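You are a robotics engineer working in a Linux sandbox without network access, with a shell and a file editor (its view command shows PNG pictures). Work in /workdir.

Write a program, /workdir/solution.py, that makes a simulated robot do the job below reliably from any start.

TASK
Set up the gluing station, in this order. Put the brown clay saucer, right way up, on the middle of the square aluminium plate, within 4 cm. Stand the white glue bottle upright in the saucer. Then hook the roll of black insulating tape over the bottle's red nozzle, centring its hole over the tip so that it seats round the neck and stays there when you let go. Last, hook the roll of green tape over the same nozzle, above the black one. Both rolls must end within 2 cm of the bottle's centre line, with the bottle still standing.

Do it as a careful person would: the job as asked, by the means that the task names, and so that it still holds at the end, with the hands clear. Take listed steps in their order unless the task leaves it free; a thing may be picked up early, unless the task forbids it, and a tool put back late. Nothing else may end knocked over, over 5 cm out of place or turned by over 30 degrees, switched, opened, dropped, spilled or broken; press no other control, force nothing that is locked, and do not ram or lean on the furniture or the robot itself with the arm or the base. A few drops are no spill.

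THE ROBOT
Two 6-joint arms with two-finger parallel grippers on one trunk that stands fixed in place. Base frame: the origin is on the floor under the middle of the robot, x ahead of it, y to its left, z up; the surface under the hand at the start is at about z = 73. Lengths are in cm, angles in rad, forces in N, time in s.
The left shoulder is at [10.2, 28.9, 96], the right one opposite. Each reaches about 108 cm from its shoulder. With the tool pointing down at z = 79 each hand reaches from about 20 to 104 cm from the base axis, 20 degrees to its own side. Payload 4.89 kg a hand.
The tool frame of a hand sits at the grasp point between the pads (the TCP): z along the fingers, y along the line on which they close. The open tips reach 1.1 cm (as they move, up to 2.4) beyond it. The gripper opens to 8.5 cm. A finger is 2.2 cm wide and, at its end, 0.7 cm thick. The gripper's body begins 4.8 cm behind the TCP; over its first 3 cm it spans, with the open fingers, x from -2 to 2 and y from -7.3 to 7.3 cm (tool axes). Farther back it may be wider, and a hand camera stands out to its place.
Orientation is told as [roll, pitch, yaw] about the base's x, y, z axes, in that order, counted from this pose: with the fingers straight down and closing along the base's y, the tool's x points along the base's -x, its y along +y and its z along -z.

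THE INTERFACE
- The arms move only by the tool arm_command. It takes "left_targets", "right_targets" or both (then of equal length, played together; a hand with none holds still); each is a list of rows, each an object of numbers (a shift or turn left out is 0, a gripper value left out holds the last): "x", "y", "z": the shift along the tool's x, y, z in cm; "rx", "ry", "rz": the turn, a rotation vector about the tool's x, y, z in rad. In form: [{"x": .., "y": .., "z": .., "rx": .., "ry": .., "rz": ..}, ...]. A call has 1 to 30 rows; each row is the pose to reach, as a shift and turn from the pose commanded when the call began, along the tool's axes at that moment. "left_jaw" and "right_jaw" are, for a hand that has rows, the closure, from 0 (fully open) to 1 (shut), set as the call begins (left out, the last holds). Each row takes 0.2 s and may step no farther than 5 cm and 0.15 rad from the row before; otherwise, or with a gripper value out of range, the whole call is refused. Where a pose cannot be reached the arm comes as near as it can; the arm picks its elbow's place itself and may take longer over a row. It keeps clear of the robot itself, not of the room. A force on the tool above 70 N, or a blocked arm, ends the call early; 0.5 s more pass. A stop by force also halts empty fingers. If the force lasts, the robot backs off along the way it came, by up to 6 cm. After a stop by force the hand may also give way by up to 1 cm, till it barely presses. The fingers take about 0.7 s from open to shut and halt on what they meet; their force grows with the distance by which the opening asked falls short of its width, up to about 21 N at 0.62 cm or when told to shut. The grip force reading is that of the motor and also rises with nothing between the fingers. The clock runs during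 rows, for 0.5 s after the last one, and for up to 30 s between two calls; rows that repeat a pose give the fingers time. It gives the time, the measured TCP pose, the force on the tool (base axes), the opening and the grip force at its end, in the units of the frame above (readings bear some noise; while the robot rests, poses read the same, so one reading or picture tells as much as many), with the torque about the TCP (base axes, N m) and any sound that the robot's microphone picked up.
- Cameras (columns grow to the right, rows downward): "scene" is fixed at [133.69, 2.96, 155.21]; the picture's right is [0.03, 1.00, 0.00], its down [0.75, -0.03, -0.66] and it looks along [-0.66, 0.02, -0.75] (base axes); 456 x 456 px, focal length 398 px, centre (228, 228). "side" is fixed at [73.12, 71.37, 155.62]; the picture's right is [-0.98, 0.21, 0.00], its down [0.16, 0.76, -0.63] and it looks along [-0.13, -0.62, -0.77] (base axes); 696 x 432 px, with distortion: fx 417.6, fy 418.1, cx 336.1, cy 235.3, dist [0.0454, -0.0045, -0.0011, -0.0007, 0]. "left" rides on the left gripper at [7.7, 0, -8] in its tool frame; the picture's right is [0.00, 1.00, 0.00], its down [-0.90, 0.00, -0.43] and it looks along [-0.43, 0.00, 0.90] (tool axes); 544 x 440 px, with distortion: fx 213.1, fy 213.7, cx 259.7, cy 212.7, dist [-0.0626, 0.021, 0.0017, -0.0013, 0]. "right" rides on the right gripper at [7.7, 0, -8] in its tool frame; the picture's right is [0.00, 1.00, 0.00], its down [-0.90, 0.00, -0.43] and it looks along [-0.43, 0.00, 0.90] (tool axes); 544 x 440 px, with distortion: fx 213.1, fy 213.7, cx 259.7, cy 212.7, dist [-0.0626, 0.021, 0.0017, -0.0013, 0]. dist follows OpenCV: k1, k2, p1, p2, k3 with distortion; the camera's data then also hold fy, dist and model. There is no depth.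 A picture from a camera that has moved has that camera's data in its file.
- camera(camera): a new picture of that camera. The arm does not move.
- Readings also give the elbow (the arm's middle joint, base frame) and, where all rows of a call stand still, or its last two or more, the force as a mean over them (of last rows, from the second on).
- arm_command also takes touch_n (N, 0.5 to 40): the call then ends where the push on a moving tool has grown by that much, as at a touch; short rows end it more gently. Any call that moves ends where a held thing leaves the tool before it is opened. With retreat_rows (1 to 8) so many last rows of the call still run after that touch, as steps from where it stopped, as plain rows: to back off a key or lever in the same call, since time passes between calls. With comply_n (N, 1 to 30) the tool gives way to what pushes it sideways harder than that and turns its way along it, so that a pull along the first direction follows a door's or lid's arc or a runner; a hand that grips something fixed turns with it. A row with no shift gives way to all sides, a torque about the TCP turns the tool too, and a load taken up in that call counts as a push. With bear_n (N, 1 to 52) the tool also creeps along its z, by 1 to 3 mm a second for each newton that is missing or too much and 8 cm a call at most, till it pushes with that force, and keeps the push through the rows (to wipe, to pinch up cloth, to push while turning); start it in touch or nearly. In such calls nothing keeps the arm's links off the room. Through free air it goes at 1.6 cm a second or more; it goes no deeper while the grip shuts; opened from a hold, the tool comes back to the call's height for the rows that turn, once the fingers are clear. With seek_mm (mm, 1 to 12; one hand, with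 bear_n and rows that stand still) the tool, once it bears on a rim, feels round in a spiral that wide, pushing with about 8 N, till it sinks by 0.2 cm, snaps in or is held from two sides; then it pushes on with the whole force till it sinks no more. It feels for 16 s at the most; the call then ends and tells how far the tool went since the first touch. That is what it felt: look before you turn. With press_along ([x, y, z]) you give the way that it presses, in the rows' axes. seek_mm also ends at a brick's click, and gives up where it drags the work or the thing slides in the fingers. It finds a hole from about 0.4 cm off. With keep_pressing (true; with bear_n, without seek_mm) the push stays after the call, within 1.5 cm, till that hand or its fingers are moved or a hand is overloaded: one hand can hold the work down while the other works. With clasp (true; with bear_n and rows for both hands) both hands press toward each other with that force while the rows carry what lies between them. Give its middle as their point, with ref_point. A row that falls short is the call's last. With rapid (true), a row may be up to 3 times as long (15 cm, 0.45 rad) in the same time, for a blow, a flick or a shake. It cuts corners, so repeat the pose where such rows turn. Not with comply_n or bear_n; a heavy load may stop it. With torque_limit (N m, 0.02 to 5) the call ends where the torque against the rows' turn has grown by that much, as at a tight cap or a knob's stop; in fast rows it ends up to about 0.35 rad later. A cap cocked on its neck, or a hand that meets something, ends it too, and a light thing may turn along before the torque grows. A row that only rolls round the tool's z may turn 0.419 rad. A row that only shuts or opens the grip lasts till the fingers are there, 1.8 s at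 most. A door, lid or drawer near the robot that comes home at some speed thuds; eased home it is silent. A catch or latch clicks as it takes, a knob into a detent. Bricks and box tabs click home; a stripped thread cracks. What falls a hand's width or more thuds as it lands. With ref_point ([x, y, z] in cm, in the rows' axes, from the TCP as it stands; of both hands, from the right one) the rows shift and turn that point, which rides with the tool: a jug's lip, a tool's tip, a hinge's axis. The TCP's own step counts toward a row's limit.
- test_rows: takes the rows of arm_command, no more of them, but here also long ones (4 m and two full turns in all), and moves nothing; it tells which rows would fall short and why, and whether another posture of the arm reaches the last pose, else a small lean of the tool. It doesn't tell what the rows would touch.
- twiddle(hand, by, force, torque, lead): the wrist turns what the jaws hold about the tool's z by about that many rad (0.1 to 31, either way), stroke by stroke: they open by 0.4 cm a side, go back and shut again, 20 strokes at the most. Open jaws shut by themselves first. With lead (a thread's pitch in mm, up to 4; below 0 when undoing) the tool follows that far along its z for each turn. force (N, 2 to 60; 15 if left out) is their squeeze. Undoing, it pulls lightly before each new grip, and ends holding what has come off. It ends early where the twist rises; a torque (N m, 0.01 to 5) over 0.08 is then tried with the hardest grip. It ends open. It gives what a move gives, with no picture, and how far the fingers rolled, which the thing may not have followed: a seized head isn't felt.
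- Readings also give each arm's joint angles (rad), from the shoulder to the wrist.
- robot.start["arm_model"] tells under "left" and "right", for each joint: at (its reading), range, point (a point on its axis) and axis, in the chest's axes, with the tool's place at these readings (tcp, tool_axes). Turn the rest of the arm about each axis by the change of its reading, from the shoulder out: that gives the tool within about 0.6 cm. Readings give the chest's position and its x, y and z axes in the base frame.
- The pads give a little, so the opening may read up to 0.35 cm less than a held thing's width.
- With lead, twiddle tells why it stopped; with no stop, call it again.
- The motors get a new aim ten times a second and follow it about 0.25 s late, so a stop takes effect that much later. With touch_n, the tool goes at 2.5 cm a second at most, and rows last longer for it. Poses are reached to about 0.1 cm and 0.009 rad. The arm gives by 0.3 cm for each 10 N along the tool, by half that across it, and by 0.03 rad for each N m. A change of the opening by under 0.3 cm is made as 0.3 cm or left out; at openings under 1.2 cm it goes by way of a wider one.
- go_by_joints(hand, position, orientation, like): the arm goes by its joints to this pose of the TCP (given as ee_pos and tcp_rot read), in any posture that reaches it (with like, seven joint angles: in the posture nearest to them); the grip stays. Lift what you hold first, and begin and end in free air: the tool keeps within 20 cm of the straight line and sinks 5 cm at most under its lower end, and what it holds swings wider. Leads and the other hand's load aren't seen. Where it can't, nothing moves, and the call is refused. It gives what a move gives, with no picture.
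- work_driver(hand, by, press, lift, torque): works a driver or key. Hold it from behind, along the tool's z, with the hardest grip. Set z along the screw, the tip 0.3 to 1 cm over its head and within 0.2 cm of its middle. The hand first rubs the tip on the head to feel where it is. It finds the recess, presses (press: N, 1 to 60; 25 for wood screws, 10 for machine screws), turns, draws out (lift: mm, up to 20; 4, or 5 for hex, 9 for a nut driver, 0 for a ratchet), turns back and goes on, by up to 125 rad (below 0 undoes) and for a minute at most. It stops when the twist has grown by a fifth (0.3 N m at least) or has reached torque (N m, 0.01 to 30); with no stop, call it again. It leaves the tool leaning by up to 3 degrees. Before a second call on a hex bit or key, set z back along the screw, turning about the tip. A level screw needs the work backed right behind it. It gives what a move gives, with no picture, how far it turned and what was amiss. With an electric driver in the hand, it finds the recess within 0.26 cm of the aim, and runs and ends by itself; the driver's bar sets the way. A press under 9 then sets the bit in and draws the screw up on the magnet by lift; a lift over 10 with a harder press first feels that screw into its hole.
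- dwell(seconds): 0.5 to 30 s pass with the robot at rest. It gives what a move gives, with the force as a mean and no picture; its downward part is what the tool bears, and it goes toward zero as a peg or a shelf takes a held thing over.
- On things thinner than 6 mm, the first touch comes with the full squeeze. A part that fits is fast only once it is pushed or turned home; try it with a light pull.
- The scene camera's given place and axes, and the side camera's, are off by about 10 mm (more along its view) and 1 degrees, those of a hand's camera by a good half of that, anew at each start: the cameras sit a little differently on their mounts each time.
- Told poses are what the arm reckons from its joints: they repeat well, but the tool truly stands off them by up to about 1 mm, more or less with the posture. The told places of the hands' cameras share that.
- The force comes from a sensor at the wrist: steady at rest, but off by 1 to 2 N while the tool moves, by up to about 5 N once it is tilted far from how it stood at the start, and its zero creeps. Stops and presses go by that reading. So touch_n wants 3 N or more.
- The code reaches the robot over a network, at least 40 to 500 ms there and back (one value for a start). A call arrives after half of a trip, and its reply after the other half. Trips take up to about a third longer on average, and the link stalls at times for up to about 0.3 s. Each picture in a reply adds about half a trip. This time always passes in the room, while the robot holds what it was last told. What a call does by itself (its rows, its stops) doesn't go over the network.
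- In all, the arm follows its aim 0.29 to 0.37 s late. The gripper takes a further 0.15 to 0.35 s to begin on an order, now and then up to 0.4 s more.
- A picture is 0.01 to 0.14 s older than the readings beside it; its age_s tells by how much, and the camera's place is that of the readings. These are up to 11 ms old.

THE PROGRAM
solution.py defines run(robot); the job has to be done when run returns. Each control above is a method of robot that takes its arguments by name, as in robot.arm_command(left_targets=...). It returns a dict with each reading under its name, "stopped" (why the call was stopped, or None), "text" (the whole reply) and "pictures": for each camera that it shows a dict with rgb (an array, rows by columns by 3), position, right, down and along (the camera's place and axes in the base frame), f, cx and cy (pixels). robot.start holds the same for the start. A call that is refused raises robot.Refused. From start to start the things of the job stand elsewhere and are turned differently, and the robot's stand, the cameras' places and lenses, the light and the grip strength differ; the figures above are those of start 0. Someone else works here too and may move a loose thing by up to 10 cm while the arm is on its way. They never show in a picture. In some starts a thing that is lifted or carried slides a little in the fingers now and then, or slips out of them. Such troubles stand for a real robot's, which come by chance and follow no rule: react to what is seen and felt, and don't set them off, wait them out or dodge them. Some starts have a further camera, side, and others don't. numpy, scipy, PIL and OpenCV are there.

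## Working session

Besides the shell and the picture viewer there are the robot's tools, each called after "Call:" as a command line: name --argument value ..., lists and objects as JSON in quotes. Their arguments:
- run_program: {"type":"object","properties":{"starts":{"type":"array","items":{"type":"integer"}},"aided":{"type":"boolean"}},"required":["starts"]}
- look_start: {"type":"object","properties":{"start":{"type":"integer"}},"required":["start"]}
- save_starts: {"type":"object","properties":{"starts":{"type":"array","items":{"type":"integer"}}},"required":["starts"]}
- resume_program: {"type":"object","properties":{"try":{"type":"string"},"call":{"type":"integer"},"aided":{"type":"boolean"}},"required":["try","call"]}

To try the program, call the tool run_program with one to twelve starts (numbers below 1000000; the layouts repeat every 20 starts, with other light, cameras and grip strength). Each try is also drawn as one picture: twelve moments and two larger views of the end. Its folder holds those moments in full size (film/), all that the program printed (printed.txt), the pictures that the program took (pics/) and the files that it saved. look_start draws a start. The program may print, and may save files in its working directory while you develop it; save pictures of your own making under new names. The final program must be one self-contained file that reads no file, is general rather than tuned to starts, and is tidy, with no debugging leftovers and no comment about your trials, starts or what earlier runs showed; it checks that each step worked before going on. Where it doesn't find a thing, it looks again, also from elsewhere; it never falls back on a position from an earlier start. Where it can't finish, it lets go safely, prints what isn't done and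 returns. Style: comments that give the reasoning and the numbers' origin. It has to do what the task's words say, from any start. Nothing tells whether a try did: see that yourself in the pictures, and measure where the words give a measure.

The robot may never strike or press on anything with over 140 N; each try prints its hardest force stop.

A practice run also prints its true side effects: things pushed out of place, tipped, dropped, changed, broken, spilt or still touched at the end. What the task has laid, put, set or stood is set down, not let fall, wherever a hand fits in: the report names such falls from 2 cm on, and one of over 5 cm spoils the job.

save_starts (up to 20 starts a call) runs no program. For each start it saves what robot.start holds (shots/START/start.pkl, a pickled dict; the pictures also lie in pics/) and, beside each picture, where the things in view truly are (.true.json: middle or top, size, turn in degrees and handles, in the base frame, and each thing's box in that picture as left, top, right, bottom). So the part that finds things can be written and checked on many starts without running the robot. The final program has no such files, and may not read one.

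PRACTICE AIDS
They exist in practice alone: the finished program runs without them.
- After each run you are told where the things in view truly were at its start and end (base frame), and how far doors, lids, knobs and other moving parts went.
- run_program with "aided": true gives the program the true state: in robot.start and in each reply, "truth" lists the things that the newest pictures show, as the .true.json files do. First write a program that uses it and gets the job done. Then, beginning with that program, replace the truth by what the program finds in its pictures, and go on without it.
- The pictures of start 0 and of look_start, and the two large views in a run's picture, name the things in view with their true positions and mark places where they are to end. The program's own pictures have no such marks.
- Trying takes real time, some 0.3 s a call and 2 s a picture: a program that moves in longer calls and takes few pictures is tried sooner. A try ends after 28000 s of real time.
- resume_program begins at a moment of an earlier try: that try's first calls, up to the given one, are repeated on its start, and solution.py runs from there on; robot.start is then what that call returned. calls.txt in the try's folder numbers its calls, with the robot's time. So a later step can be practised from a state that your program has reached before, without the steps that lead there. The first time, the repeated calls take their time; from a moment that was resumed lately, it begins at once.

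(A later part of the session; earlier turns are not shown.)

```bash
cd /workdir/dev; cat p1_head.py p2_view.py p3_cal.py
```

```text
"""Sets up the gluing station: saucer on the plate, bottle in the saucer, two rolls on its nozzle.

Lengths are in cm, in the base frame unless said otherwise.

The plate lies beyond the reach of a hand that points straight down, so the hands work at a
slant, with the camera on the upper side. At that slant the camera is plumb above the grasp
point: it sees a roll as a circle and, later, the nozzle through the held roll's hole. Hole
and nozzle are thus measured in one picture, and the camera's own errors cancel.
"""
import functools
import itertools
import math

import cv2
import numpy as np
from scipy import ndimage
from scipy.optimize import least_squares
from scipy.spatial.transform import Rotation

# The things' own sizes. Heights count from what a thing stands on.
BENCH_Z = 73.0
PLATE_SIDES, PLATE_H = (28.0, 30.0), 1.3
PLATE_Z = BENCH_Z + PLATE_H
SAUCER_R, SAUCER_H, SAUCER_FLOOR = 6.85, 2.5, 0.5
SAUCER_WALL, WALL_LEAN = 0.7, math.radians(35)      # its thickness, its lean from upright
BOTTLE_H = 17.5                                     # with the nozzle
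BOTTLE_R = 3.4                                      # half the body's width
CAP_R, CAP_TOP, CAP_MID = 1.45, 14.5, 13.7          # the cap's round side
NECK_SEAT = 12.05                                   # where the shoulder fills a roll's hole
ROLL_R, ROLL_H = 3.1, 1.9
HOLE_R, CORE_R = 1.7, 2.09                          # inner and outer edge of the card core

# The hand, from the robot's description (tool axes).
FULL_OPEN = 8.5
PAD_HALF_WIDTH = 1.1
CAMERA_AT = np.array([7.7, 0.0, -8.0])
CAMERA_AXES = np.array([[0, -0.9026, -0.4305], [1, 0, 0], [0, -0.4305, 0.9026]])
POINTING_DOWN = np.diag([-1.0, 1.0, -1.0])
SLANT = math.atan2(7.7, 8.0)                        # puts the camera plumb above the TCP

UP = np.array([0.0, 0.0, 1.0])


def turn_by(vector):
    return cv2.Rodrigues(np.asarray(vector, float))[0]


def turn_between(a, b):
    """The rotation vector, in a's axes, that takes orientation a to b."""
    return Rotation.from_matrix(a.T @ b).as_rotvec()


def unit(vectors):
    return vectors / np.maximum(np.linalg.norm(vectors, axis=-1, keepdims=True), 1e-9)


def heading(azimuth):
    return np.array([math.cos(azimuth), math.sin(azimuth), 0.0])


def at_height(point, z):
    return np.array([point[0], point[1], z], float)


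def apart(a, b):
    """Distance in plan; a may be many places."""
    return np.hypot(a[..., 0] - b[0], a[..., 1] - b[1])


SPOKES = np.array([heading(a) for a in np.linspace(0, 2 * math.pi, 90, endpoint=False)])


# ---------------------------------------------------------------- pictures

class View:
    """A picture, with its camera's place and with colours relative to the white bench."""

    def __init__(self, picture, mount=None):
        self.place = np.array(picture["position"], float)
        self.axes = np.column_stack([picture[k] for k in ("right", "down", "along")])
        self.focal = np.array([picture["f"], picture.get("fy", picture["f"])])
        self.middle = np.array([picture["cx"], picture["cy"]])
        self.dist = np.array(picture.get("dist", np.zeros(5)), float)
        if mount is not None:
            self.tool_axes = self.axes @ CAMERA_AXES.T
            self.tcp = self.place - self.tool_axes @ CAMERA_AT
            self.set_mount(mount)
        # How far off it may show a thing on the bench: a fixed camera errs by about 1 cm and
        # 1 degree, from a metre away; a hand's is nearer, and gets calibrated.
        self.slack = 3.0 if mount is None else 1.0
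        rgb = picture["rgb"].astype(np.float32)
        # The bench fills much of every picture, so the pixels just short of the brightest
        # (those are glare and paper) give its colour under this light.
        light = rgb.sum(2)
        low, high = np.percentile(light, (72, 90))
        self.rgb = rgb / np.median(rgb[(light >= low) & (light <= high)], axis=0).astype(np.float32)

    def set_mount(self, mount):
        """Corrects a hand camera's place by its shift and turn on the hand (tool axes)."""
        self.place = self.tcp + self.tool_axes @ (CAMERA_AT + mount[:3])
        self.axes = self.tool_axes @ turn_by(mount[3:]) @ CAMERA_AXES

    def pixels(self, points):
        """Where points show, as array indices (column, row); far outside if not in view."""
        local = (points - self.place) @ self.axes
        depth = np.maximum(local[..., 2], 1e-3)
        x, y = local[..., 0] / depth, local[..., 1] / depth
        k1, k2, p1, p2, k3 = self.dist
        r2 = np.minimum(x * x + y * y, 4.0)
        gain = 1 + r2 * (k1 + r2 * (k2 + r2 * k3))
        bent = np.stack([x * gain + 2 * p1 * x * y + p2 * (r2 + 2 * x * x),
                         y * gain + p1 * (r2 + 2 * y * y) + 2 * p2 * x * y], -1)
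        return np.clip(bent * self.focal + self.middle - 0.5, -9999, 9999)

    def colours(self, points):
        """Colours at a 2-D array of points; NaN out of view."""
        return sample(self.rgb, self.pixels(points))

    def at_level(self, point, z):
        """The point at height z that shows at the same pixel."""
        return point + (point - self.place) * (z - point[2]) / (point[2] - self.place[2])

    def around(self, point, radii):
        """Colours on circles about a point, square to the sight."""
        sight = unit(point - self.place)
        right = unit(np.cross(self.axes[:, 1], sight))
        return self.colours(point + radii[:, None, None] * (SPOKES[:, :2] @ [right, np.cross(sight, right)]))


def sample(image, pixels):
    pixels = pixels.astype(np.float32)
    return cv2.remap(image, pixels[..., 0], pixels[..., 1], cv2.INTER_LINEAR,
                     borderMode=cv2.BORDER_CONSTANT, borderValue=(np.nan,) * 3)


def ramp(value, zero, one):
    return np.clip((value - zero) / (one - zero), 0, 1)


# How well colours fit each material, from 0 to 1. Ratios are used, as shade scales all three.

def clay(rgb):
    """Terracotta: green is half of red, and blue clearly less again."""
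    r, g, b = np.moveaxis(rgb, -1, 0)
    return ramp((r - g) / (r + 0.05), 0.18, 0.38) * ramp((g - b) / (r - b + 0.05), 0.06, 0.15)


def red(rgb):
    """The cap: strongly red, with green and blue alike."""
    r, g, b = np.moveaxis(rgb, -1, 0)
    return ramp((r - g - 2.5 * np.maximum(g - b, 0)) / (r + 0.08), 0.12, 0.5)


def green(rgb):
    r, g, b = np.moveaxis(rgb, -1, 0)
    return ramp((g - np.maximum(r, b)) / (g + 0.08), 0.06, 0.2)


def black(rgb):
    """Black tape shines grey from straight above, up to half as bright as the bench."""
    spread = (rgb.max(-1) - rgb.min(-1)) / (rgb.max(-1) + 0.2)
    return ramp(rgb.mean(-1), 0.72, 0.52) * ramp(spread, 0.25, 0.15)


def card(rgb):
    """The tan core of a roll."""
    r, g, b = np.moveaxis(rgb, -1, 0)
    return ramp((r - b) / (r + 0.15), 0.03, 0.18) * ramp((r - g) / (r + 0.05), 0.35, 0.22)


def tan(rgb):
    """For edges: how yellow a colour is. Of what is near a core, only the core is."""
    return np.maximum(rgb[..., :2].min(-1) - rgb[..., 2], 0)


def dark(rgb):
    """For edges: black tape is darker still than the plate's reflections."""
    return -np.log(rgb.mean(-1) + 0.1 + green(rgb))


def steepest(profiles, offsets):
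    """For each row, the offset of its steepest rise (to a fraction of a step) and that slope."""
    slope = np.nan_to_num(ndimage.gaussian_filter1d(profiles, 1.5, axis=1, order=1))
    rows = np.arange(len(slope))
    peak = slope[:, 1:-1].argmax(1) + 1
    before, top, after = (slope[rows, peak + k] for k in (-1, 0, 1))
    shift = np.clip(0.5 * (after - before) / np.maximum(2 * top - before - after, 1e-9), -1, 1)
    return offsets[peak] + shift * (offsets[1] - offsets[0]), top


def fit_circle(view, guess, radius, inside, reach):
    """Measures a level circle of known radius near guess; inside(colours) drops at its edge.

    The edge is sought along spokes. The circle's apparent size gives its distance, so the
    result is its middle in all three axes, with the share of its spokes that agree.
    """
    middle, share = np.array(guess, float), 0.0
    for span in (reach, reach / 2, reach / 3):
        pixel = np.linalg.norm(middle - view.place) / view.focal[0]
        offsets = np.arange(-max(span, 3 * pixel), max(span, 3 * pixel), pixel / 2)
        points = middle + SPOKES[:, None] * (radius + offsets)[None, :, None]
        found, slope = steepest(-inside(view.colours(points)), offsets)
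        clear = slope > 0.012
        if clear.sum() < 20:
            return middle, 0.0
        # To first order, a shifted and widened circle is linear in the spokes' directions.
        terms = np.column_stack([SPOKES[:, :2], np.ones(len(SPOKES))])
        triples = (np.arange(len(SPOKES))[:, None] + np.array([[0, 30, 60], [0, 15, 30]])[:, None]) % 90
        trials = np.linalg.solve(terms[triples], found[triples][..., None]).reshape(-1, 3)
        agree = (np.abs(trials @ terms.T - found) < pixel + 0.01 * radius) & clear
        agree = agree[agree.sum(1).argmax()]
        dx, dy, wider = np.linalg.lstsq(terms[agree], found[agree], rcond=None)[0]
        if abs(wider) > 0.4 * radius:
            return middle, 0.0
        middle = view.place + (middle + [dx, dy, 0] - view.place) * radius / (radius + wider)
        share = agree.mean()
    return middle, share


def outline_contrast(view, image, middles, axes, profile, width):
    """For many poses of a convex, round solid: how well the image drops at its outline, -1 to 1.

    The profile lists its circles as (height over the middle, radius). The outline's corners
    are the points of those circles that lie farthest out, in 24 directions across the sight.
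    """
    sight = unit(middles.mean(0) - view.place)
    right = unit(np.cross(view.axes[:, 1], sight))
    turns = np.linspace(0, 2 * math.pi, 24, endpoint=False)[:, None]
    outward = np.cos(turns) * right + np.sin(turns) * np.cross(sight, right)
    along = (axes @ outward.T)[..., None]
    across = outward - along * axes[:, None]
    reach = along * profile[:, 0] + np.linalg.norm(across, axis=-1, keepdims=True) * profile[:, 1]
    circles = profile[reach.argmax(-1)]
    corners = view.pixels(middles[:, None] + circles[..., :1] * axes[:, None] + circles[..., 1:] * unit(across))
    sides = np.roll(corners, -1, axis=1) - corners
    step = unit(sides[..., ::-1] * [1, -1]) * width
    drop = sum(np.tanh(4 * np.nan_to_num(sample(image, on - step) - sample(image, on + step)))
               for on in (corners + 0.25 * sides, corners + 0.75 * sides))
    return np.average(drop / 2, axis=1, weights=np.linalg.norm(sides, axis=-1) + 1e-6)


def fit_pose(views, guess, parts, can_rest):
    """How well a round thing that may lie any way fits near guess; its middle and its axis.

    Outlines have many local optima, so 80 poses are improved side by side, each by the best
    of some random steps. The steps shrink, the poorer poses drop out, and the band in which
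    the edge is sought narrows to 1.5 pixels.
    """
    random = np.random.default_rng(0)
    images = [(view, colour(view.rgb).astype(np.float32), np.array(profile, float))
              for view in views for profile, colour in parts]
    best = np.column_stack([np.tile(guess, (80, 1)), unit(random.normal(size=(80, 3)))])
    for stray in 0.8 ** np.arange(15):
        steps = random.normal(size=(len(best), 800 // len(best), 6)) * stray * [0.7, 0.7, 0.7, 0.25, 0.25, 0.25]
        steps[:, 0] = 0
        poses = (best[:, None] + steps).reshape(-1, 6)
        poses[:, 3:] = unit(poses[:, 3:])
        scores = np.mean([outline_contrast(view, image, poses[:, :3], poses[:, 3:], profile, 1.5 + 2 * stray)
                          for view, image, profile in images], axis=0)
        scores[~can_rest(np.degrees(np.arccos(poses[:, 5])))] -= 0.5
        winners = scores.reshape(len(best), -1).argmax(1) + np.arange(len(best)) * steps.shape[1]
        best = poses[winners[np.argsort(-scores[winners])][:max(3, int(80 * stray ** 1.5))]]
    return scores.max(), best[0, :3], best[0, 3:]


def pad_outline():
    """Points on the edges of both open pads (tool axes), and for each a step to its bright side.

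    The pad's dark inner face borders on the bench below and at the end, and on the finger's
    grey side above. Its rounded corners are left out.
    """
    edges = [((-1.1, 4.35, -2.4), (-1.1, 4.35, 0.1), (-1, 0, 0), 8),      # lower edge
             ((1.1, 4.49, -2.4), (1.1, 4.49, 0.1), (0, 1, 0), 8),         # upper edge
             ((-0.4, 4.35, 1.06), (0.4, 4.35, 1.06), (0, 0, 1), 4),       # end
             ((1.1, 4.5, 0.75), (1.1, 4.85, 0.75), (0, 0, 1), 6),         # across the tip
             ((-1.1, 4.48, -2.71), (-1.1, 4.66, -2.71), (0, 0, -1), 4)]   # across the heel
    points, steps, along = [], [], []
    for side, (first, last, out, count) in itertools.product((1, -1), edges):
        mirror = np.array([1, side, 1])
        points += list(np.linspace(first, last, count) * mirror)
        steps += [np.array(out) * mirror] * count
        along += [np.subtract(last, first) * mirror] * count
    return np.array(points), np.array(steps), np.array(along)


def measure_mount(picture):
    """How a hand's camera sits on its mount, from the open pads that it shows; or None.

    The told place can be off by more than the play of the grasps, and the pads are a
    yardstick that is always in view.
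    """
    view = View(picture, np.zeros(6))
    points, steps, along = (v @ view.tool_axes.T for v in pad_outline())
    points += view.tcp
    seen = view.pixels(points)
    normals = (view.pixels(points + 0.01 * along) - seen)[:, ::-1] * [1, -1]
    normals *= np.sign((normals * (view.pixels(points + 0.01 * steps) - seen)).sum(1))[:, None]
    normals /= np.linalg.norm(normals, axis=1, keepdims=True)

    def brightness(pixels):
        return np.sqrt(sample(view.rgb, pixels).mean(-1))

    # First over all shifts up to four times the told scatter, which is widest along the view.
    grid = np.mgrid[-1.4:1.41:0.14, -1.4:1.41:0.14, -3.0:3.01:0.2].reshape(3, -1).T @ CAMERA_AXES.T
    pixels = view.pixels(points - (grid @ view.tool_axes.T)[:, None])
    contrast = np.nan_to_num(brightness(pixels + 2.5 * normals) - brightness(pixels - 2.5 * normals))
    mount = np.r_[grid[np.clip(contrast, -0.2, 0.2).sum(1).argmax()], 0, 0, 0]
    scatter = np.array([0.7, 0.4, 0.9, 0.006, 0.006, 0.006])
    for span in (5, 3):
        view.set_mount(mount)
        offsets = np.arange(-span, span + 0.1, 0.5)
        seen = view.pixels(points)
        found, slope = steepest(brightness(seen[:, None] + normals[:, None] * offsets[:, None]), offsets)
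        edge, clear = seen + normals * found[:, None], slope > 0.01

        def misfit(trial):
            view.set_mount(trial)
            return np.r_[((view.pixels(points) - edge) * normals).sum(1) * clear / 0.7, trial / scatter]

        fit = least_squares(misfit, mount, loss="soft_l1", x_scale=scatter)
        mount = fit.x
    return mount if np.mean(clear & (np.abs(fit.fun[:-6]) < 1.5)) > 0.75 else None
```

```bash
cd /workdir/dev; cat p4_find.py p5_arm.py
```

```text
# ---------------------------------------------------------------- finding things

# A plan of all the bench that the arms can reach, fine enough for a roll's 0.4 cm core.
CELL = 0.25
PLAN = np.mgrid[40:125:CELL, -72:72:CELL].transpose(1, 2, 0)


def cell_of(places):
    """The plan's index for a place, or for many."""
    return tuple(np.round((places[..., :2] - PLAN[0, 0]) / CELL).astype(int).T)


def within(place, radius):
    """The cells of the plan that lie so near a place."""
    return apart(PLAN, place) < radius


def plan_view(view, z, every=1):
    """The picture as seen from above, true for what lies at height z."""
    plan = PLAN[::every, ::every]
    return view.colours(np.dstack([plan, np.full(plan.shape[:2], z)]))


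def ring_mean(image, inner, outer):
    """At each cell of the plan, the mean over a ring round it."""
    size = int(outer / CELL)
    radii = np.hypot(*np.mgrid[-size:size + 1, -size:size + 1]) * CELL
    kernel = ((radii >= inner) & (radii <= outer)).astype(np.float32)
    return cv2.filter2D(np.nan_to_num(image).astype(np.float32), -1, kernel / kernel.sum())


def saucer_score(view):
    colour = clay(plan_view(view, BENCH_Z + SAUCER_H))
    return ring_mean(colour, 0, SAUCER_R - 0.3) * (1 - ring_mean(colour, SAUCER_R + 0.5, SAUCER_R + 3)) ** 2


def cap_score(view):
    """A red disc with the nozzle above it. The red label passes too, but only in single views."""
    colour = red(plan_view(view, BENCH_Z + CAP_MID))
    nozzle = ring_mean(red(plan_view(view, BENCH_Z + BOTTLE_H - 1.5)), 0, 0.5)
    return ring_mean(colour, 0, CAP_R) * (0.5 + 0.5 * nozzle) * (1 - ring_mean(colour, 2.5, 4)) ** 2


def roll_score(view, tape):
    """A ring of tape round a card core, and no more of that colour further out."""
    top = plan_view(view, BENCH_Z + ROLL_H + 0.3)        # a little up, to fit the plate too
    colour = tape(top)
    return (ring_mean(colour, CORE_R + 0.3, ROLL_R - 0.2) * ring_mean(card(top), HOLE_R - 0.2, CORE_R)
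            * (1 - ring_mean(colour, ROLL_R + 0.8, ROLL_R + 2.5)) ** 2)


def locate_blobs(views, colour, radius, allowed):
    """The middles of the best few patches of this colour and size, at any height.

    Less telling than the scores above, but it also finds a thing that has fallen over.
    """
    levels, votes, found = BENCH_Z + np.arange(2, BOTTLE_H + 3, 2), [], []
    for z in levels:
        plans = [colour(plan_view(view, z)) for view in views]
        scores = [ring_mean(plan, 0, radius) * (1 - ring_mean(plan, radius + 1.5, radius + 3.5)) ** 2 for plan in plans]
        # The best view is left out: one alone tells no height, and may show a finger there.
        votes.append((sum(scores) - np.max(scores, axis=0)) * allowed)
    votes = np.array(votes)
    while len(found) < 5 and votes.max() > 0.1:
        level, *cell = np.unravel_index(votes.argmax(), votes.shape)
        found.append(at_height(PLAN[tuple(cell)], levels[level]))
        votes[max(level - 2, 0):level + 3, within(found[-1], radius + 0.5)] = 0
    return found


PLATE_YAWS = np.radians(np.arange(0, 90, 5))


def plate_scores(view):
    """For each yaw: four straight edges, the plate's size apart, with bare bench outside them.

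    Glare can turn any part of the plate as white as the bench, but its edges still show.
    """
    cell, side = 2 * CELL, sum(PLATE_SIDES) / 2
    light = np.log(plan_view(view, PLATE_Z, 2).mean(-1) + 0.1)
    slopes = np.dstack([np.nan_to_num(ndimage.gaussian_filter(light, 0.7, order=o)) for o in ((1, 0), (0, 1))])
    bench = np.nan_to_num(ramp(light, -0.35, -0.15))
    # The outlines of black things, the fingers among them, are no edges of the plate.
    usable = ndimage.minimum_filter(np.nan_to_num(light, nan=-9) > -1.0, 7)
    size = int((side * 0.71 + 3) / cell)
    offsets = np.mgrid[-size:size + 1, -size:size + 1].transpose(1, 2, 0) * cell

    def mean_over(image, region):
        return cv2.filter2D(image.astype(np.float32), -1, (region / region.sum()).astype(np.float32),
                            borderType=cv2.BORDER_CONSTANT)

    scores = np.ones((len(PLATE_YAWS),) + light.shape, np.float32)
    for score, yaw in zip(scores, PLATE_YAWS):
        for a, b in ((yaw, yaw + math.pi / 2), (yaw + math.pi / 2, yaw)):
            across, along = heading(a)[:2], heading(b)[:2]
            edge = ramp(np.abs(slopes @ across) - 2 * np.abs(slopes @ along), 0.003, 0.02) * usable
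            edge = ndimage.maximum_filter(edge, 3)         # one square has to fit both side lengths
            beside = np.abs(offsets @ along) < side / 2
            for beyond in (offsets @ across - side / 2, -offsets @ across - side / 2):
                score *= 0.05 + (mean_over(edge, beside & (np.abs(beyond) < 0.6))
                                 * mean_over(bench, beside & (np.abs(beyond - 3) < 0.6)))
    return np.sqrt(scores).repeat(2, 1).repeat(2, 2)


def locate(views, maps, least):
    """Where the views' score maps agree that a thing is (x, y); None if all score too little."""
    votes = 0.01 * sum(maps)
    for view, scores in zip(views, maps):
        votes = votes + ndimage.maximum_filter(scores, 2 * int(view.slack / CELL) + 1)
    vote = PLAN[np.unravel_index(votes.argmax(), votes.shape)]
    places, weights = [], []
    for view, scores in zip(views, maps):
        near = scores * (np.abs(PLAN - vote).max(-1) <= view.slack + 1)
        if near.max() >= least:
            places.append(PLAN[near >= 0.95 * near.max()].mean(0))
            weights.append((near.max() / view.slack) ** 2)
    return np.average(places, axis=0, weights=weights) if places else None


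def locate_plate(views):
    """The middle of the plate's top and its yaw, or None."""
    scores = [plate_scores(view) for view in views]
    middle = locate(views, [s.max(0) for s in scores], 0.45)
    if middle is None:
        return None
    near = np.linalg.norm(PLAN - middle, axis=-1) < 3
    return at_height(middle, PLATE_Z), PLATE_YAWS[sum(s[:, near].max(1) ** 2 for s in scores).argmax()]


def bench_outline(views):
    """Which cells of the plan belong to the bench: the hull of what two views show as white."""
    white = sum((plan_view(view, BENCH_Z).min(-1) > 0.75).astype(int) for view in views) >= 2
    parts, _ = ndimage.label(ndimage.binary_opening(white, iterations=3))
    bench = parts == np.bincount(parts[parts > 0], minlength=2).argmax()
    hull = cv2.convexHull(np.argwhere(bench)[:, ::-1].astype(np.int32))
    return cv2.fillConvexPoly(np.zeros(bench.shape, np.uint8), hull, 1) > 0


def bare(rgb):
    """Pale and colourless: the bench or the plate, even in shade."""
    return (rgb.mean(-1) > 0.5) & (rgb.min(-1) > 0.72 * rgb.max(-1))


def carve(columns, view):
    """Cuts upright columns (x, y, top, radius) down to where the view sees bare bench through them."""
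    columns, cells = columns.copy(), tuple(index // 3 for index in cell_of(columns))
    for z in BENCH_Z + np.array([0.3, 1.0, 2.2, 3.5, 5.0, 6.5, 8.0, 11.0, 14.0, 17.0]):
        free = ndimage.binary_opening(bare(plan_view(view, z, 3)))
        free = ndimage.minimum_filter(free, 2 * int(view.slack / (3 * CELL)) + 1)[cells]
        columns[free, 2] = np.minimum(columns[free, 2], z)
    return columns[columns[:, 2] > BENCH_Z + 0.5]


def map_clutter(views):
    """Columns that enclose the dark or coloured things on the bench, erring on the large side."""
    bench = ndimage.binary_erosion(bench_outline(views), iterations=int(2.5 / CELL))
    places = PLAN[::3, ::3][bench[::3, ::3]]
    columns = np.column_stack([places, np.tile([BENCH_Z + 20, 0], (len(places), 1))])
    return functools.reduce(carve, views, columns)


def map_litter(view, foot, radius):
    """What lies just round a thing and is too thin to show from afar, as columns 1 cm high."""
    around = foot + SPOKES[::2, None] * np.arange(radius + 0.6, radius + 3.5, 0.4)[:, None]
    taken = around[~bare(view.colours(around + 0.4 * UP))]
    return np.column_stack([taken + UP, np.zeros(len(taken))])


# ---------------------------------------------------------------- the arms

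def slanted(azimuth, slant=SLANT):
    """Tool axes with the fingers down and along azimuth, closing level, the camera on top."""
    x = math.cos(slant) * heading(azimuth) + math.sin(slant) * UP
    z = math.sin(slant) * heading(azimuth) - math.cos(slant) * UP
    return np.column_stack([x, np.cross(z, x), z])


def tip_reach(opening):
    """How far the tips stand beyond the TCP: they swing on 5.7 cm links, from 1.1 to 2.5 cm."""
    return math.sqrt(5.7 ** 2 - (opening / 2 - 0.47) ** 2) - 3.17


def hand_spheres(opening):
    """The hand as spheres (x, y, z, radius) in tool axes."""
    half, tip = opening / 2, tip_reach(opening)
    spheres = [(0, 0, -11.5, 3.8), (0, 0, -17, 4.3), (7.7, 0, -9.5, 3.2)]      # palm, wrist, camera
    for side in (1, -1):
        spheres += [(x, side * (half + 0.35), tip - z, 0.6) for x in (-0.6, 0.6) for z in (0.5, 2.0)]
        spheres += [(0, side * (half + 1.2), tip - 4.5, 1.5), (0, side * (3.5 + 0.42 * half), -6.3, 2.0),
                    (0, side * 2, -6.8, 2.0)]
    return np.array(spheres)


def placed(spheres, origin, axes):
    return np.column_stack([origin + spheres[:, :3] @ axes.T, spheres[:, 3]])


def clearance(spheres, columns):
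    """The least gap between spheres and upright columns (x, y, top, radius)."""
    columns = columns[apart(columns, spheres[0]) < 45]
    offsets = spheres[:, None] - columns
    beside = np.maximum(np.hypot(offsets[..., 0], offsets[..., 1]) - columns[:, 3], 0)
    return (np.hypot(beside, np.maximum(offsets[..., 2], 0)) - spheres[:, 3:]).min(initial=99)


class Arm:
    """One arm: what it can reach, its moves, its last readings and its camera."""

    def __init__(self, robot, side):
        self.robot, self.side = robot, side
        self.sign = 1 if side == "left" else -1
        self.mount = np.zeros(6)
        self.asked = FULL_OPEN               # the opening
        self.lost = False                    # a thing has left the fingers since that was set
        model = robot.start["arm_model"][side]
        chest, origin = np.transpose(robot.start["chest axes"]), robot.start["chest position"]
        self.used = [j for j, (low, high) in enumerate(model["range"]) if high > low]
        self.zero, self.range, points, pivots = (np.array(model[key])[self.used]
                                                 for key in ("at", "range", "point", "axis"))
        self.points = np.vstack([points, model["tcp"]]) @ chest.T + origin
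        self.pivots = pivots @ chest.T / np.linalg.norm(pivots, axis=1, keepdims=True)
        self.zero_axes = Rotation.from_matrix(chest @ np.transpose(model["tool_axes"])).as_matrix()
        self.read(robot.start)

    def read(self, reply):
        self.tcp = np.array(reply[self.side + "_ee_pos"], float)
        self.axes = Rotation.from_euler("xyz", reply[self.side + "_tcp_rot"]).as_matrix() @ POINTING_DOWN
        self.angles = np.array(reply[self.side + "_joint angles"])[self.used]
        self.opening = reply[self.side + "_grip_width"]

    def chain(self, angles):
        """For these joint angles: the joints' points and the TCP, the joints' axes, the tool's axes."""
        turn, points, pivots = np.eye(3), [self.points[0]], []
        for pivot, link, angle in zip(self.pivots, np.diff(self.points, axis=0), angles - self.zero):
            pivots.append(turn @ pivot)
            turn = turn @ turn_by(pivot * angle)
            points.append(points[-1] + turn @ link)
        return np.array(points), np.array(pivots), turn @ self.zero_axes

    def solve(self, tcp, axes, angles):
        """Joint angles for a pose, by damped steps from the given ones; None if it is a strain."""
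        for _ in range(30):
            points, pivots, now = self.chain(angles)
            error = np.r_[(tcp - points[-1]) / 30, now @ turn_between(now, axes)]     # 30 cm weigh as 1 rad
            if np.linalg.norm(error) < 2e-3:
                angles = np.r_[angles[:-1], math.remainder(angles[-1], 2 * math.pi)]
                spare = np.minimum(angles - self.range[:, 0], self.range[:, 1] - angles)
                return angles if spare.min() > 0.08 else None
            jacobian = np.vstack([np.cross(pivots, points[-1] - points[:-1]).T / 30, pivots.T])
            step = jacobian.T @ np.linalg.solve(jacobian @ jacobian.T + 1e-3 * np.eye(6), error)
            angles = angles + step * min(1, 0.4 / np.abs(step).max())
        return None

    def spheres(self, poses, opening):
        """Forearm, wrist and hand as spheres at each of the poses; None if one is out of reach."""
        angles, result = self.angles, []
        for tcp, axes in poses:
            angles = self.solve(tcp, axes, angles)
            if angles is None:
                return None
            points = self.chain(angles)[0]
            links = np.vstack([np.linspace(points[2], points[3], 5), points[4], tcp - 24 * axes[:, 2]])
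            result.append(np.vstack([placed(hand_spheres(opening), tcp, axes),
                                     np.column_stack([links, np.full(len(links), 6.0)])]))
        return result

    def bearing(self, point, inward=20):
        """The azimuth from the arm's base to a point, turned so many degrees toward the other arm."""
        x, y = point[:2] - self.points[0, :2]
        return math.atan2(y, x) - self.sign * math.radians(inward)

    def move(self, *poses, step=4.5, opening=None, settle=0, touch=None):
        """Goes straight from pose to pose, step cm a row; tells why it was stopped, if it was."""
        if opening is not None:
            self.asked, self.lost = opening, False
        options = {self.side + "_jaw": 1 - self.asked / FULL_OPEN}
        if touch:
            options["touch_n"] = touch
        poses = list(poses) or [(self.tcp, self.axes)]
        poses += poses[-1:] * settle
        # One call takes 30 rows, of at most 5 cm and 0.15 rad.
        for _ in range(10):
            rows, last = [], (self.tcp, self.axes)
            while poses and len(rows) < 30:
                shift, turn = poses[0][0] - last[0], turn_between(last[1], poses[0][1])
                count = math.ceil(max(np.linalg.norm(shift) / step, np.linalg.norm(turn) / 0.14, 1))
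                last = poses.pop(0) if count == 1 else (last[0] + shift / count, last[1] @ turn_by(turn / count))
                row = np.r_[(last[0] - self.tcp) @ self.axes, turn_between(self.axes, last[1])]
                rows.append(dict(zip(("x", "y", "z", "rx", "ry", "rz"), row.tolist())))
            reply = self.robot.arm_command(**{self.side + "_targets": rows}, **options)
            self.read(reply)
            self.lost |= "left the tool" in (reply["stopped"] or "")
            if reply["stopped"]:
                return reply["stopped"]
            if np.linalg.norm(self.tcp - last[0]) > 1.5:
                break
            if not poses:
                return None
        return "the arm falls short"

    def shifted(self, shift):
        return self.tcp + shift, self.axes

    def swing(self, tcp, axes):
        """Poses that lead to this one by the way round for which the wrist has room."""
        angles = self.solve(tcp, axes, self.angles)
        if angles is None or abs(angles[-1] - self.angles[-1]) < 2:
            return [(tcp, axes)]
        return [((self.tcp + tcp) / 2, self.chain((self.angles + angles) / 2)[2]), (tcp, axes)]

    def set_opening(self, opening):
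        """The fingers take up to 0.75 s to begin and 0.7 s for a full stroke: five rows and a call's end."""
        self.move(opening=opening, settle=4)

    def holds(self):
        """Empty fingers go on to the opening that was asked."""
        return self.opening > self.asked + 0.3 and not self.lost

    def picture(self):
        return self.robot.camera(camera=self.side)["pictures"][self.side]

    def look(self):
        return View(self.picture(), self.mount)
```

```bash
cd /workdir/dev; cat p6_things.py
```

```text
# ---------------------------------------------------------------- the things and their grasps

class Thing:
    """A thing of the job. All are gripped on a round part, so any azimuth of the hand will do.

    A stance is the hand's (azimuth, slant). foot is the middle of the thing's underside; if
    it leans, foot is where that would be were it turned upright about its middle.

    Each kind gives:
    outline        its (height, radius) steps, as an obstacle
    middle         the height at which it is gripped
    mark           the height of the circle by which it is measured
    colour, blob   its colour and that patch's radius, to find it however it lies
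    parts          its solids and their colours, for fit_pose
    least_score    below this its score is not believed
    in_pad         where its middle lies from the TCP when it is held (tool axes)
    gap, squeeze   the openings to come in with and to ask for in holding it. The full force
                   comes 0.62 cm short of its width; a little more makes a loss show clearly
    carry_z, pace  the height of its foot and the cm a row when it is carried
    slants         the hand's slants for setting it right, in degrees, best first. Below -30
                   the camera would meet the bench
    tolerance      how far from its goal it may be left: half of what the task allows, or less
    """
    gap = FULL_OPEN
    height_doubt = 1.5                       # of a height that is measured by apparent size
    level = math.radians(8)                  # a smaller tilt is within the noise of fit_pose

    def __init__(self, name):
        self.name, self.foot, self.axis = name, None, UP
        self.done, self.tries = False, 0
        self.upset = False                   # it may have fallen since it was last measured
        self.askew = False                   # it does not rest squarely on anything known
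        self.alarms = 0                      # how often in a row it seemed moved on the way in
        self.missed = []                     # azimuths at which a grasp failed

    def tilt(self):
        return math.acos(min(abs(self.axis[2]), 1))

    def rests_as_thought(self, foot, axis):
        """Whether a pose from fit_lying agrees with its resting squarely at its foot."""
        return abs(axis[2]) > math.cos(self.level) and abs(foot[2] - self.foot[2]) < 0.7

    def droop(self):
        """About how far its lower edge is under foot."""
        return 0.85 * self.outline[0][1] * math.sin(self.tilt())

    def stances(self, arm, foot):
        """(cost, stance) to hold it upright. Straight along its bearing, the wrist is at its stop."""
        return [(abs(inward - 20) / 5, (arm.bearing(foot, inward), SLANT)) for inward in range(10, 101, 10)]

    def all_stances(self, arm, foot):
        """(cost, stance) for every way that the pads can close, to set it right."""
        return [(rank, (arm.bearing(foot, inward), math.radians(slant)))
                for inward in range(10, 191, 10) for rank, slant in enumerate(self.slants)]

    def grasps(self, arm):
        """(cost, stance) to pick it up. The pads must close within 20 degrees of square to its axis."""
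        if not self.askew:
            return self.stances(arm, self.foot)
        skews = [(abs(slanted(*stance)[:, 1] @ self.axis), cost, stance)
                 for cost, stance in self.all_stances(arm, self.foot)]
        return [(cost + 200 * skew ** 2, stance) for skew, cost, stance in skews if skew < 0.34]

    def hand_axes(self, arm, stance):
        return slanted(*stance)

    def to_tcp(self, axes):
        """From its foot to the TCP, when a hand with these axes holds it."""
        return UP * self.middle - axes @ self.in_pad

    def way_out(self, axes):
        return UP

    def pose(self, arm, foot, stance, back=0.0):
        """The hand's pose for holding it at foot, or so many cm back along its way in."""
        axes = self.hand_axes(arm, stance)
        return foot + self.to_tcp(axes) + back * self.way_out(axes), axes

    def columns(self):
        return np.array([[*self.foot[:2], self.foot[2] + height, radius] for height, radius in self.outline])

    def spheres(self, foot):
        """Its lower edge, which is what would meet anything that stands on the bench."""
        ring = foot + UP + SPOKES[::6] * (self.outline[0][1] - 1)
        return np.column_stack([ring, np.ones(len(ring))])

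    def measure(self, view, guess):
        """Its foot, from a near picture and a guess good to about 1 cm; None if it isn't there."""
        centre, good = self.fit(view, guess + UP * self.mark)
        return centre - UP * self.mark if good else None

    def can_rest(self, tilt):
        """Nothing lands on its head, and a roll is the same either way up."""
        return tilt < 108

    def fit_lying(self, views, guess):
        """How well it fits near guess in several views, lying any way; its foot and its axis."""
        contrast, middle, axis = fit_pose(views, guess, self.parts, self.can_rest)
        return contrast, middle - UP * (self.middle + 0.2), axis       # blur makes it seem that much nearer


class Saucer(Thing):
    """Wider than the hand opens, it is pinched by its near wall, the tips half way down it."""
    outline, middle, mark = [(SAUCER_H, SAUCER_R)], SAUCER_H / 2, SAUCER_H
    colour, blob = staticmethod(clay), SAUCER_R
    parts = [([(-middle, SAUCER_R - 1.6), (middle - 0.4, SAUCER_R), (middle, SAUCER_R - 0.1)], clay)]
    least_score = 0.5
    in_pad = np.array([0, 0, tip_reach(SAUCER_WALL)])
    gap, squeeze = SAUCER_WALL + 1.6, 0.0
    carry_z, pace = PLATE_Z + 2.5, 2.5       # held by one side, it may droop
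    tolerance = 2.0

    def score(self, view):
        return saucer_score(view)

    def fit(self, view, guess):
        centre, share = fit_circle(view, guess, SAUCER_R, clay, 1.5)
        return centre, share > 0.55          # the fingers may hide a third of the rim

    def stances(self, arm, foot):
        return [(abs(inward) / 5, (arm.bearing(foot, inward), WALL_LEAN)) for inward in range(-40, 71, 10)]

    def grasps(self, arm):
        """It can only lean a little, on an edge, and the pinch itself levels it."""
        return self.stances(arm, self.foot)

    def hand_axes(self, arm, stance):
        return slanted(*stance) @ turn_by(UP * arm.sign * math.pi / 2)

    def to_tcp(self, axes):
        ahead = unit(at_height(axes[:, 2], 0))
        return super().to_tcp(axes) - 6.0 * unit(ahead - (ahead @ self.axis) * self.axis)

    def way_out(self, axes):
        return -axes[:, 2]


class Bottle(Thing):
    """Gripped by the cap, it hangs plumb; the pads' lower corners stay above the shoulder."""
    outline, middle, mark = [(NECK_SEAT + 2 * ROLL_H, BOTTLE_R), (BOTTLE_H, CAP_R)], CAP_MID, CAP_TOP
    colour, blob = staticmethod(red), 2.0
    parts = [([(-0.6, CAP_R), (0.9, CAP_R)], red), ([(0.9, 0.7), (BOTTLE_H - CAP_MID, 0.3)], red)]
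    least_score = 0.45
    in_pad = np.array([-0.2, 0, tip_reach(2 * CAP_R) - 0.85])
    squeeze = 2 * CAP_R - 0.9
    carry_z, pace = PLATE_Z + 1.6, 2.0
    slants = (0, 15, -15, 30, -30, 45)       # any flatter, and the palm meets a lying bottle
    tolerance = 1.3                          # further out it would stand on the saucer's wall

    def score(self, view):
        return cap_score(view)

    def fit(self, view, guess):
        centre, share = fit_circle(view, guess, CAP_R, red, 1.0)
        return centre, share > 0.65

    def can_rest(self, tilt):
        """It stands, or it lies."""
        return (tilt < 25) | (np.abs(tilt - 90) < 18)

    def fit_lying(self, views, guess):
        """Parts of the red label fit as well as the cap does, but they have more red round them."""
        contrast, foot, axis = super().fit_lying(views, guess)
        around = [red(view.around(foot + UP * CAP_MID, np.arange(2.6, 4.6, 0.3))) for view in views]
        return contrast - 4 * np.nan_to_num(around).mean(), foot, axis

    def to_tcp(self, axes):
        """Lying, its height is known less well, and there is room to grip it deeper."""
        return super().to_tcp(axes) - 0.6 * UP * math.sin(self.tilt())


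class Roll(Thing):
    """Gripped across its outside, which leaves the hole free; the pads' lower corners 0.3 cm up."""
    outline, middle, mark = [(ROLL_H, ROLL_R)], ROLL_H / 2, ROLL_H
    blob = ROLL_R
    in_pad = np.array([-0.65, 0, tip_reach(2 * ROLL_R) - 0.47])
    squeeze = 2 * ROLL_R - 1.0
    carry_z, pace = PLATE_Z + 1.6, 3.0
    slants = (45, 60, 0, -15, -30, 30, 15)   # from the outer ones it can be pitched furthest
    tolerance, height_doubt, level = 0.7, 0.3, math.radians(12)

    def __init__(self, name, colour, edge, least_score):
        super().__init__(name)
        self.colour, self.least_score = colour, least_score
        self.parts = [([(-self.middle, ROLL_R), (self.middle, ROLL_R)], edge), ([(self.middle, CORE_R)], tan)]

    def score(self, view):
        return roll_score(view, self.colour)

    def fit(self, view, guess):
        """The core's outer edge: first by its colour, then more sharply with its brightness too.

        The brightness is capped, or glare seen through the hole would make a stronger edge.
        """
        rough, _ = fit_circle(view, guess, CORE_R, tan, 1.0)
        centre, share = fit_circle(view, rough, CORE_R, lambda rgb: np.minimum(rgb[..., 0], 0.8) + tan(rgb), 0.3)
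        tape = np.nan_to_num(self.colour(view.colours(centre + SPOKES[None] * (CORE_R + ROLL_R) / 2)))
        return centre, share > 0.65 and tape.mean() > 0.3
```

```bash
cd /workdir/dev; sed -n 1,290p p7_job.py
```

```text
# ---------------------------------------------------------------- the job

TRAVEL_Z = PLATE_Z + SAUCER_FLOOR + BOTTLE_H + 6     # the tips hang up to 4 cm below the TCP
NEAR = 4.5                                           # from here on, the way in is felt for
TOUCH = 3.5                                          # N: just over the moving sensor's error
BESIDE = SAUCER_R + BOTTLE_R + 2                     # from the saucer's middle, where a load rises
STRAY = 13                                           # a thing may be moved by 10 cm, or hop as far
PARK = (60, 46, 106)                                 # for the left hand; the right one mirrors it
LOOKOUTS = [(80, 22, 104), (68, 38, 104), (84, 44, 104), (62, 20, 106)]
TRIES = 8                                            # for each thing


class Hitch(Exception):
    """A try went wrong; the thing is looked for and tried again."""


def crowding(gap):
    """The cost of a gap, in cm of detour: none from 3 cm on, 45 where things would touch."""
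    return 5 * max(0.0, 3 - gap) ** 2


class Station:
    """What is known of the bench, and the work on it."""

    def __init__(self, robot):
        self.robot = robot
        self.arms = [Arm(robot, "left"), Arm(robot, "right")]
        self.saucer, self.bottle = Saucer("saucer"), Bottle("glue bottle")
        # Green tape is dull from afar, and its colour is rare, so a lower score will do.
        self.rolls = [Roll("black roll", black, dark, 0.25), Roll("green roll", green, green, 0.12)]
        self.things = [self.saucer, self.bottle] + self.rolls
        self.plate = self.plate_yaw = None
        self.clutter = np.zeros((0, 4))
        self.working = None                  # the arm that is out over the bench

    # ---- where things belong

    def beyond_plate(self, places):
        """How far places lie outside the plate's edge; negative on it."""
        local = (np.asarray(places)[..., :2] - self.plate[:2]) @ turn_by(UP * self.plate_yaw)[:2, :2]
        return np.abs(local).max(-1) - sum(PLATE_SIDES) / 4

    def on_floor(self, place):
        return at_height(place, PLATE_Z if self.beyond_plate(place) < 0 else BENCH_Z)

    def goal(self, thing):
        """Where the thing's foot belongs."""
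        if thing is self.saucer:
            return self.plate
        if thing is self.bottle:
            return at_height(self.saucer.foot, PLATE_Z + SAUCER_FLOOR)
        return self.bottle.foot + UP * (NECK_SEAT + ROLL_H * self.rolls.index(thing))

    def support(self, thing, place):
        """The height of the thing's foot if it rests squarely at this place."""
        if thing is not self.saucer:
            goal = self.goal(thing)
            if apart(place, goal) < (SAUCER_R - 1.5 if thing is self.bottle else HOLE_R):
                return goal[2]
        return self.on_floor(place)[2]

    def in_place(self, thing, slack=0.0):
        return not thing.askew and apart(thing.foot, self.goal(thing)) < thing.tolerance + slack

    # ---- looking

    def stand_at(self, arm, place):
        tcp = np.array(place, float) * [1, arm.sign, 1]
        arm.move((at_height(arm.tcp, max(arm.tcp[2], TRAVEL_Z)), arm.axes),
                 *arm.swing(tcp, slanted(arm.bearing(tcp))), opening=FULL_OPEN, settle=2)

    def park(self):
        if self.working:
            self.stand_at(self.working, PARK)
            self.working = None

    def fixed_views(self):
        names = [name for name in self.robot.start["pictures"] if name not in ("left", "right")]
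        return [View(self.robot.camera(camera=name)["pictures"][name]) for name in names]

    def look_around(self, lookout):
        """Views from both hands at a lookout, and from the fixed cameras with the arms aside."""
        self.park()
        views = []
        for arm in self.arms:
            self.stand_at(arm, lookout)
            views.append(arm.look())
            self.stand_at(arm, PARK)
        return views + self.fixed_views()

    def calibrate(self, arm):
        """Finds the camera's mount from two pictures with bench behind the pads; gives the views."""
        # The camera comes on top by half a turn of the wrist, which has room one way only.
        arm.move((arm.tcp, slanted(arm.sign * math.radians(-100), 0)))
        pictures, mounts = [self.robot.start["pictures"][arm.side]], []
        for lookout in LOOKOUTS:
            self.stand_at(arm, lookout)
            pictures.append(arm.picture())
            mount = measure_mount(pictures[-1])
            if mount is not None:
                mounts.append(mount)
            if len(mounts) == 2:
                break
        if mounts:
            arm.mount = np.mean(mounts, axis=0)
        self.stand_at(arm, PARK)
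        return [View(picture, arm.mount) for picture in pictures]

    def survey(self):
        """Finds the plate, the things and what is in the way."""
        views = [view for arm in self.arms for view in self.calibrate(arm)] + self.fixed_views()
        plate = locate_plate(views)
        for lookout in reversed(LOOKOUTS):
            if plate is None:
                views += self.look_around(lookout)
                plate = locate_plate(views)
        if plate is None:
            raise Hitch("the plate is not to be seen")
        self.plate, self.plate_yaw = plate
        clutter = map_clutter(views)
        clutter = clutter[self.beyond_plate(clutter) > 1.5]
        for thing in self.things:
            thing.foot = self.spot(thing, views, True)
            if thing.foot is not None:
                clutter = clutter[apart(clutter, thing.foot) > thing.outline[0][1] + 1.5]
        self.clutter = clutter

    def spot(self, thing, views, allowed):
        """Roughly where the thing stands upright, in the allowed cells of the plan; or None."""
        place = locate(views, [thing.score(view) * allowed for view in views], thing.least_score)
        return None if place is None else self.on_floor(place)

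    def patches(self, thing, views, allowed):
        """Where its colour shows, however it lies. What was there from the first is left out."""
        free = np.ones(PLAN.shape[:2], bool)
        free[cell_of(self.clutter)] = False
        return locate_blobs(views, thing.colour, thing.blob, ndimage.minimum_filter(free, 3) & allowed)

    def measure(self, thing, view):
        """Its exact foot if it rests squarely at its place or near it; else None."""
        foot = thing.measure(view, at_height(thing.foot, self.support(thing, thing.foot)))
        if foot is None and thing in self.rolls and apart(thing.foot, self.bottle.foot) < STRAY:
            foot = thing.measure(view, self.goal(thing))
        if foot is None:
            guess = self.spot(thing, [view], within(thing.foot, STRAY))
            foot = None if guess is None else thing.measure(view, guess)
        if foot is None:
            return None
        # A distance from apparent size errs by its square, so a support that fits is the better guide.
        z, mark = self.support(thing, foot), foot + UP * thing.mark
        if abs(foot[2] - z) > thing.height_doubt + np.sum((mark - view.place) ** 2) / 900:
            return None
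        return at_height(view.at_level(mark, z + thing.mark), z)

    def watch(self, arm, thing):
        """Looks until the thing lies still, and notes its place; gives the view and whether it was seen."""
        for _ in range(6):
            view, before = arm.look(), thing.foot
            foot = self.measure(thing, view)
            if foot is None:
                return view, False
            thing.foot = foot
            if apart(foot, before) < 0.4:
                break
            self.robot.dwell(seconds=0.5)
        return view, True

    def inspect(self, arm, thing):
        """Looks from three sides, with the thing ahead of the fingers; its foot and axis, or None."""
        views = []
        for back, inward in ((8, 20), (22, 10), (22, 70)):           # 13 and 32 degrees off plumb
            azimuth = arm.bearing(thing.foot, inward)
            self.travel(arm, (at_height(thing.foot, TRAVEL_Z) - back * heading(azimuth), slanted(azimuth)))
            views.append(arm.look())
        guesses = self.patches(thing, views, within(thing.foot, STRAY + thing.middle))
        fits = [thing.fit_lying(views, guess) for guess in guesses]
        contrast, *lie = max(fits, key=lambda fit: fit[0], default=[0])
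        return lie if contrast > 0.38 else None                      # half of a clean outline's

    def look_over(self, thing, place):
        """Brings a hand's camera plumb above the thing and measures it; that view, or None."""
        for _ in range(3):
            arm = self.go_above(place)
            if arm is None:
                return None
            thing.foot, thing.axis, thing.askew = place, UP, False
            view, squarely = self.watch(arm, thing)
            if thing.upset or not squarely:
                # One view from above takes a slight lean, or a wrong support, for a shift.
                lie = self.inspect(arm, thing)
                if lie is None and not squarely:
                    return None
                if lie is not None and not (squarely and thing.alarms < 2 and thing.rests_as_thought(*lie)):
                    (thing.foot, thing.axis), thing.askew = lie, True
                thing.upset = thing.askew
            if apart(place, thing.foot) < (8 if thing.askew else 2.5):
                return view
            place = thing.foot
        return None

    def search(self, thing):
        """Places where the thing may be: where it was, then as seen from each lookout in turn."""
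        if thing.foot is not None:
            yield thing.foot
        allowed = np.ones(PLAN.shape[:2], bool)
        for lookout in LOOKOUTS:
            views = self.look_around(lookout)
            places = [self.spot(thing, views, allowed)] + self.patches(thing, views, allowed)[:2]
            for place in places:
                if place is not None and allowed[cell_of(place)]:
                    allowed &= ~within(place, 3)
                    yield self.on_floor(place)

    def find(self, thing):
        """Finds and measures the thing; gives the view from above it, or None."""
        for place in self.search(thing):
            if view := self.look_over(thing, place):
                return view
        thing.foot = None
        return None

    def still_done(self, thing, view):
        """Checks an earlier step on a picture taken for a later one; if in doubt, it gets a look of its own."""
        foot = self.measure(thing, view)
        if foot is not None:
            thing.foot = foot
        thing.done = foot is not None and self.in_place(thing, slack=1.5)
        return thing.done

    # ---- planning

    def obstacles(self, but):
        others = [thing.columns() for thing in self.things if thing is not but and thing.foot is not None]
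        return np.vstack([self.clutter] + others)

    def beside(self, thing, stance):
        """Where a load waits on the hand's side of its goal, clear of the saucer."""
        return at_height(self.goal(thing), PLATE_Z) - BESIDE * heading(stance[0])

    def rank(self, arm, thing, feet, stances, columns):
        """Of the (cost, stance), those in which the arm holds the thing at feet(stance), roomiest first."""
        ranked = []
        for cost, stance in stances:
            poses = [thing.pose(arm, foot, stance, back) for foot in feet(stance) for back in (NEAR, 0)]
            spheres = arm.spheres([(at_height(poses[1][0], TRAVEL_Z), poses[1][1])] + poses, thing.gap)
            if spheres:
                ranked.append((cost + crowding(min(clearance(s, columns) for s in spheres)), stance))
        return sorted(ranked)

    def choose_grasp(self, thing, view):
        """The arm, and its stances here and at the goal, with most room and least stretch."""
        self.clutter = carve(self.clutter, view)
        columns, goal, options = self.obstacles(thing), self.goal(thing), []
        litter = map_litter(view, self.on_floor(thing.foot), thing.outline[0][1])

        def arrival(stance):
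            return [goal] if thing is self.saucer else [self.beside(thing, stance) + 2 * UP, goal]

        for arm in self.arms:
            ends = self.rank(arm, thing, arrival, thing.stances(arm, goal), columns)
            grasps = self.rank(arm, thing, lambda _: [thing.foot], thing.grasps(arm), np.vstack([columns, litter]))
            for cost, stance in grasps if ends else ():
                cost += ends[0][0] + apart(arm.points[0], thing.foot) / 3 + 5 * (arm is not self.working)
                cost += sum(15 for missed in thing.missed if abs(missed - stance[0]) < 0.3)
                options.append((cost, arm.side, stance, ends[0][1], arm))
        if not options:
            raise Hitch("it is out of reach")
        _, _, stance, end_stance, arm = min(options)
        return arm, stance, end_stance

    def plan_carry(self, arm, thing, stance, end, end_stance):
        """Poses that lift the held thing and carry it to above end: low and straight where there is room."""
        columns, start, droop = self.obstacles(thing), thing.foot, UP * thing.droop()
        hangs_on = columns[apart(columns, start) < ROLL_R, 2].max(initial=start[2])
        lowest = max(thing.carry_z, start[2] + 1.5, hangs_on + 1.5) + droop[2]
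        routes = [(apart(start, via) + apart(via, end) + 4 * rise, rise, via)
                  for via in (start + end) / 2 + np.mgrid[-24:25:8, -24:25:8, 0:1].reshape(3, -1).T
                  for rise in (0, 2.5, 5, 9, 14, 20)]
        best_cost, best = np.inf, None
        for cost, rise, via in sorted(routes, key=lambda route: route[0]):
            if cost >= best_cost:
                break
            legs = [np.linspace(a, b, int(apart(a, b) / (0.85 * thing.pace)) + 3)[1:] for a, b in ((start, via), (via, end))]
            feet = [at_height(place, lowest + rise) for place in np.vstack([start] + legs)]
            # What is under the load counts a little too: that is what it would fall on.
            cost += sum(crowding(clearance(thing.spheres(foot - droop), columns) + 1.5)
                        + 0.05 * crowding(clearance(thing.spheres(at_height(foot, BENCH_Z)), columns))
                        for foot in feet)
```

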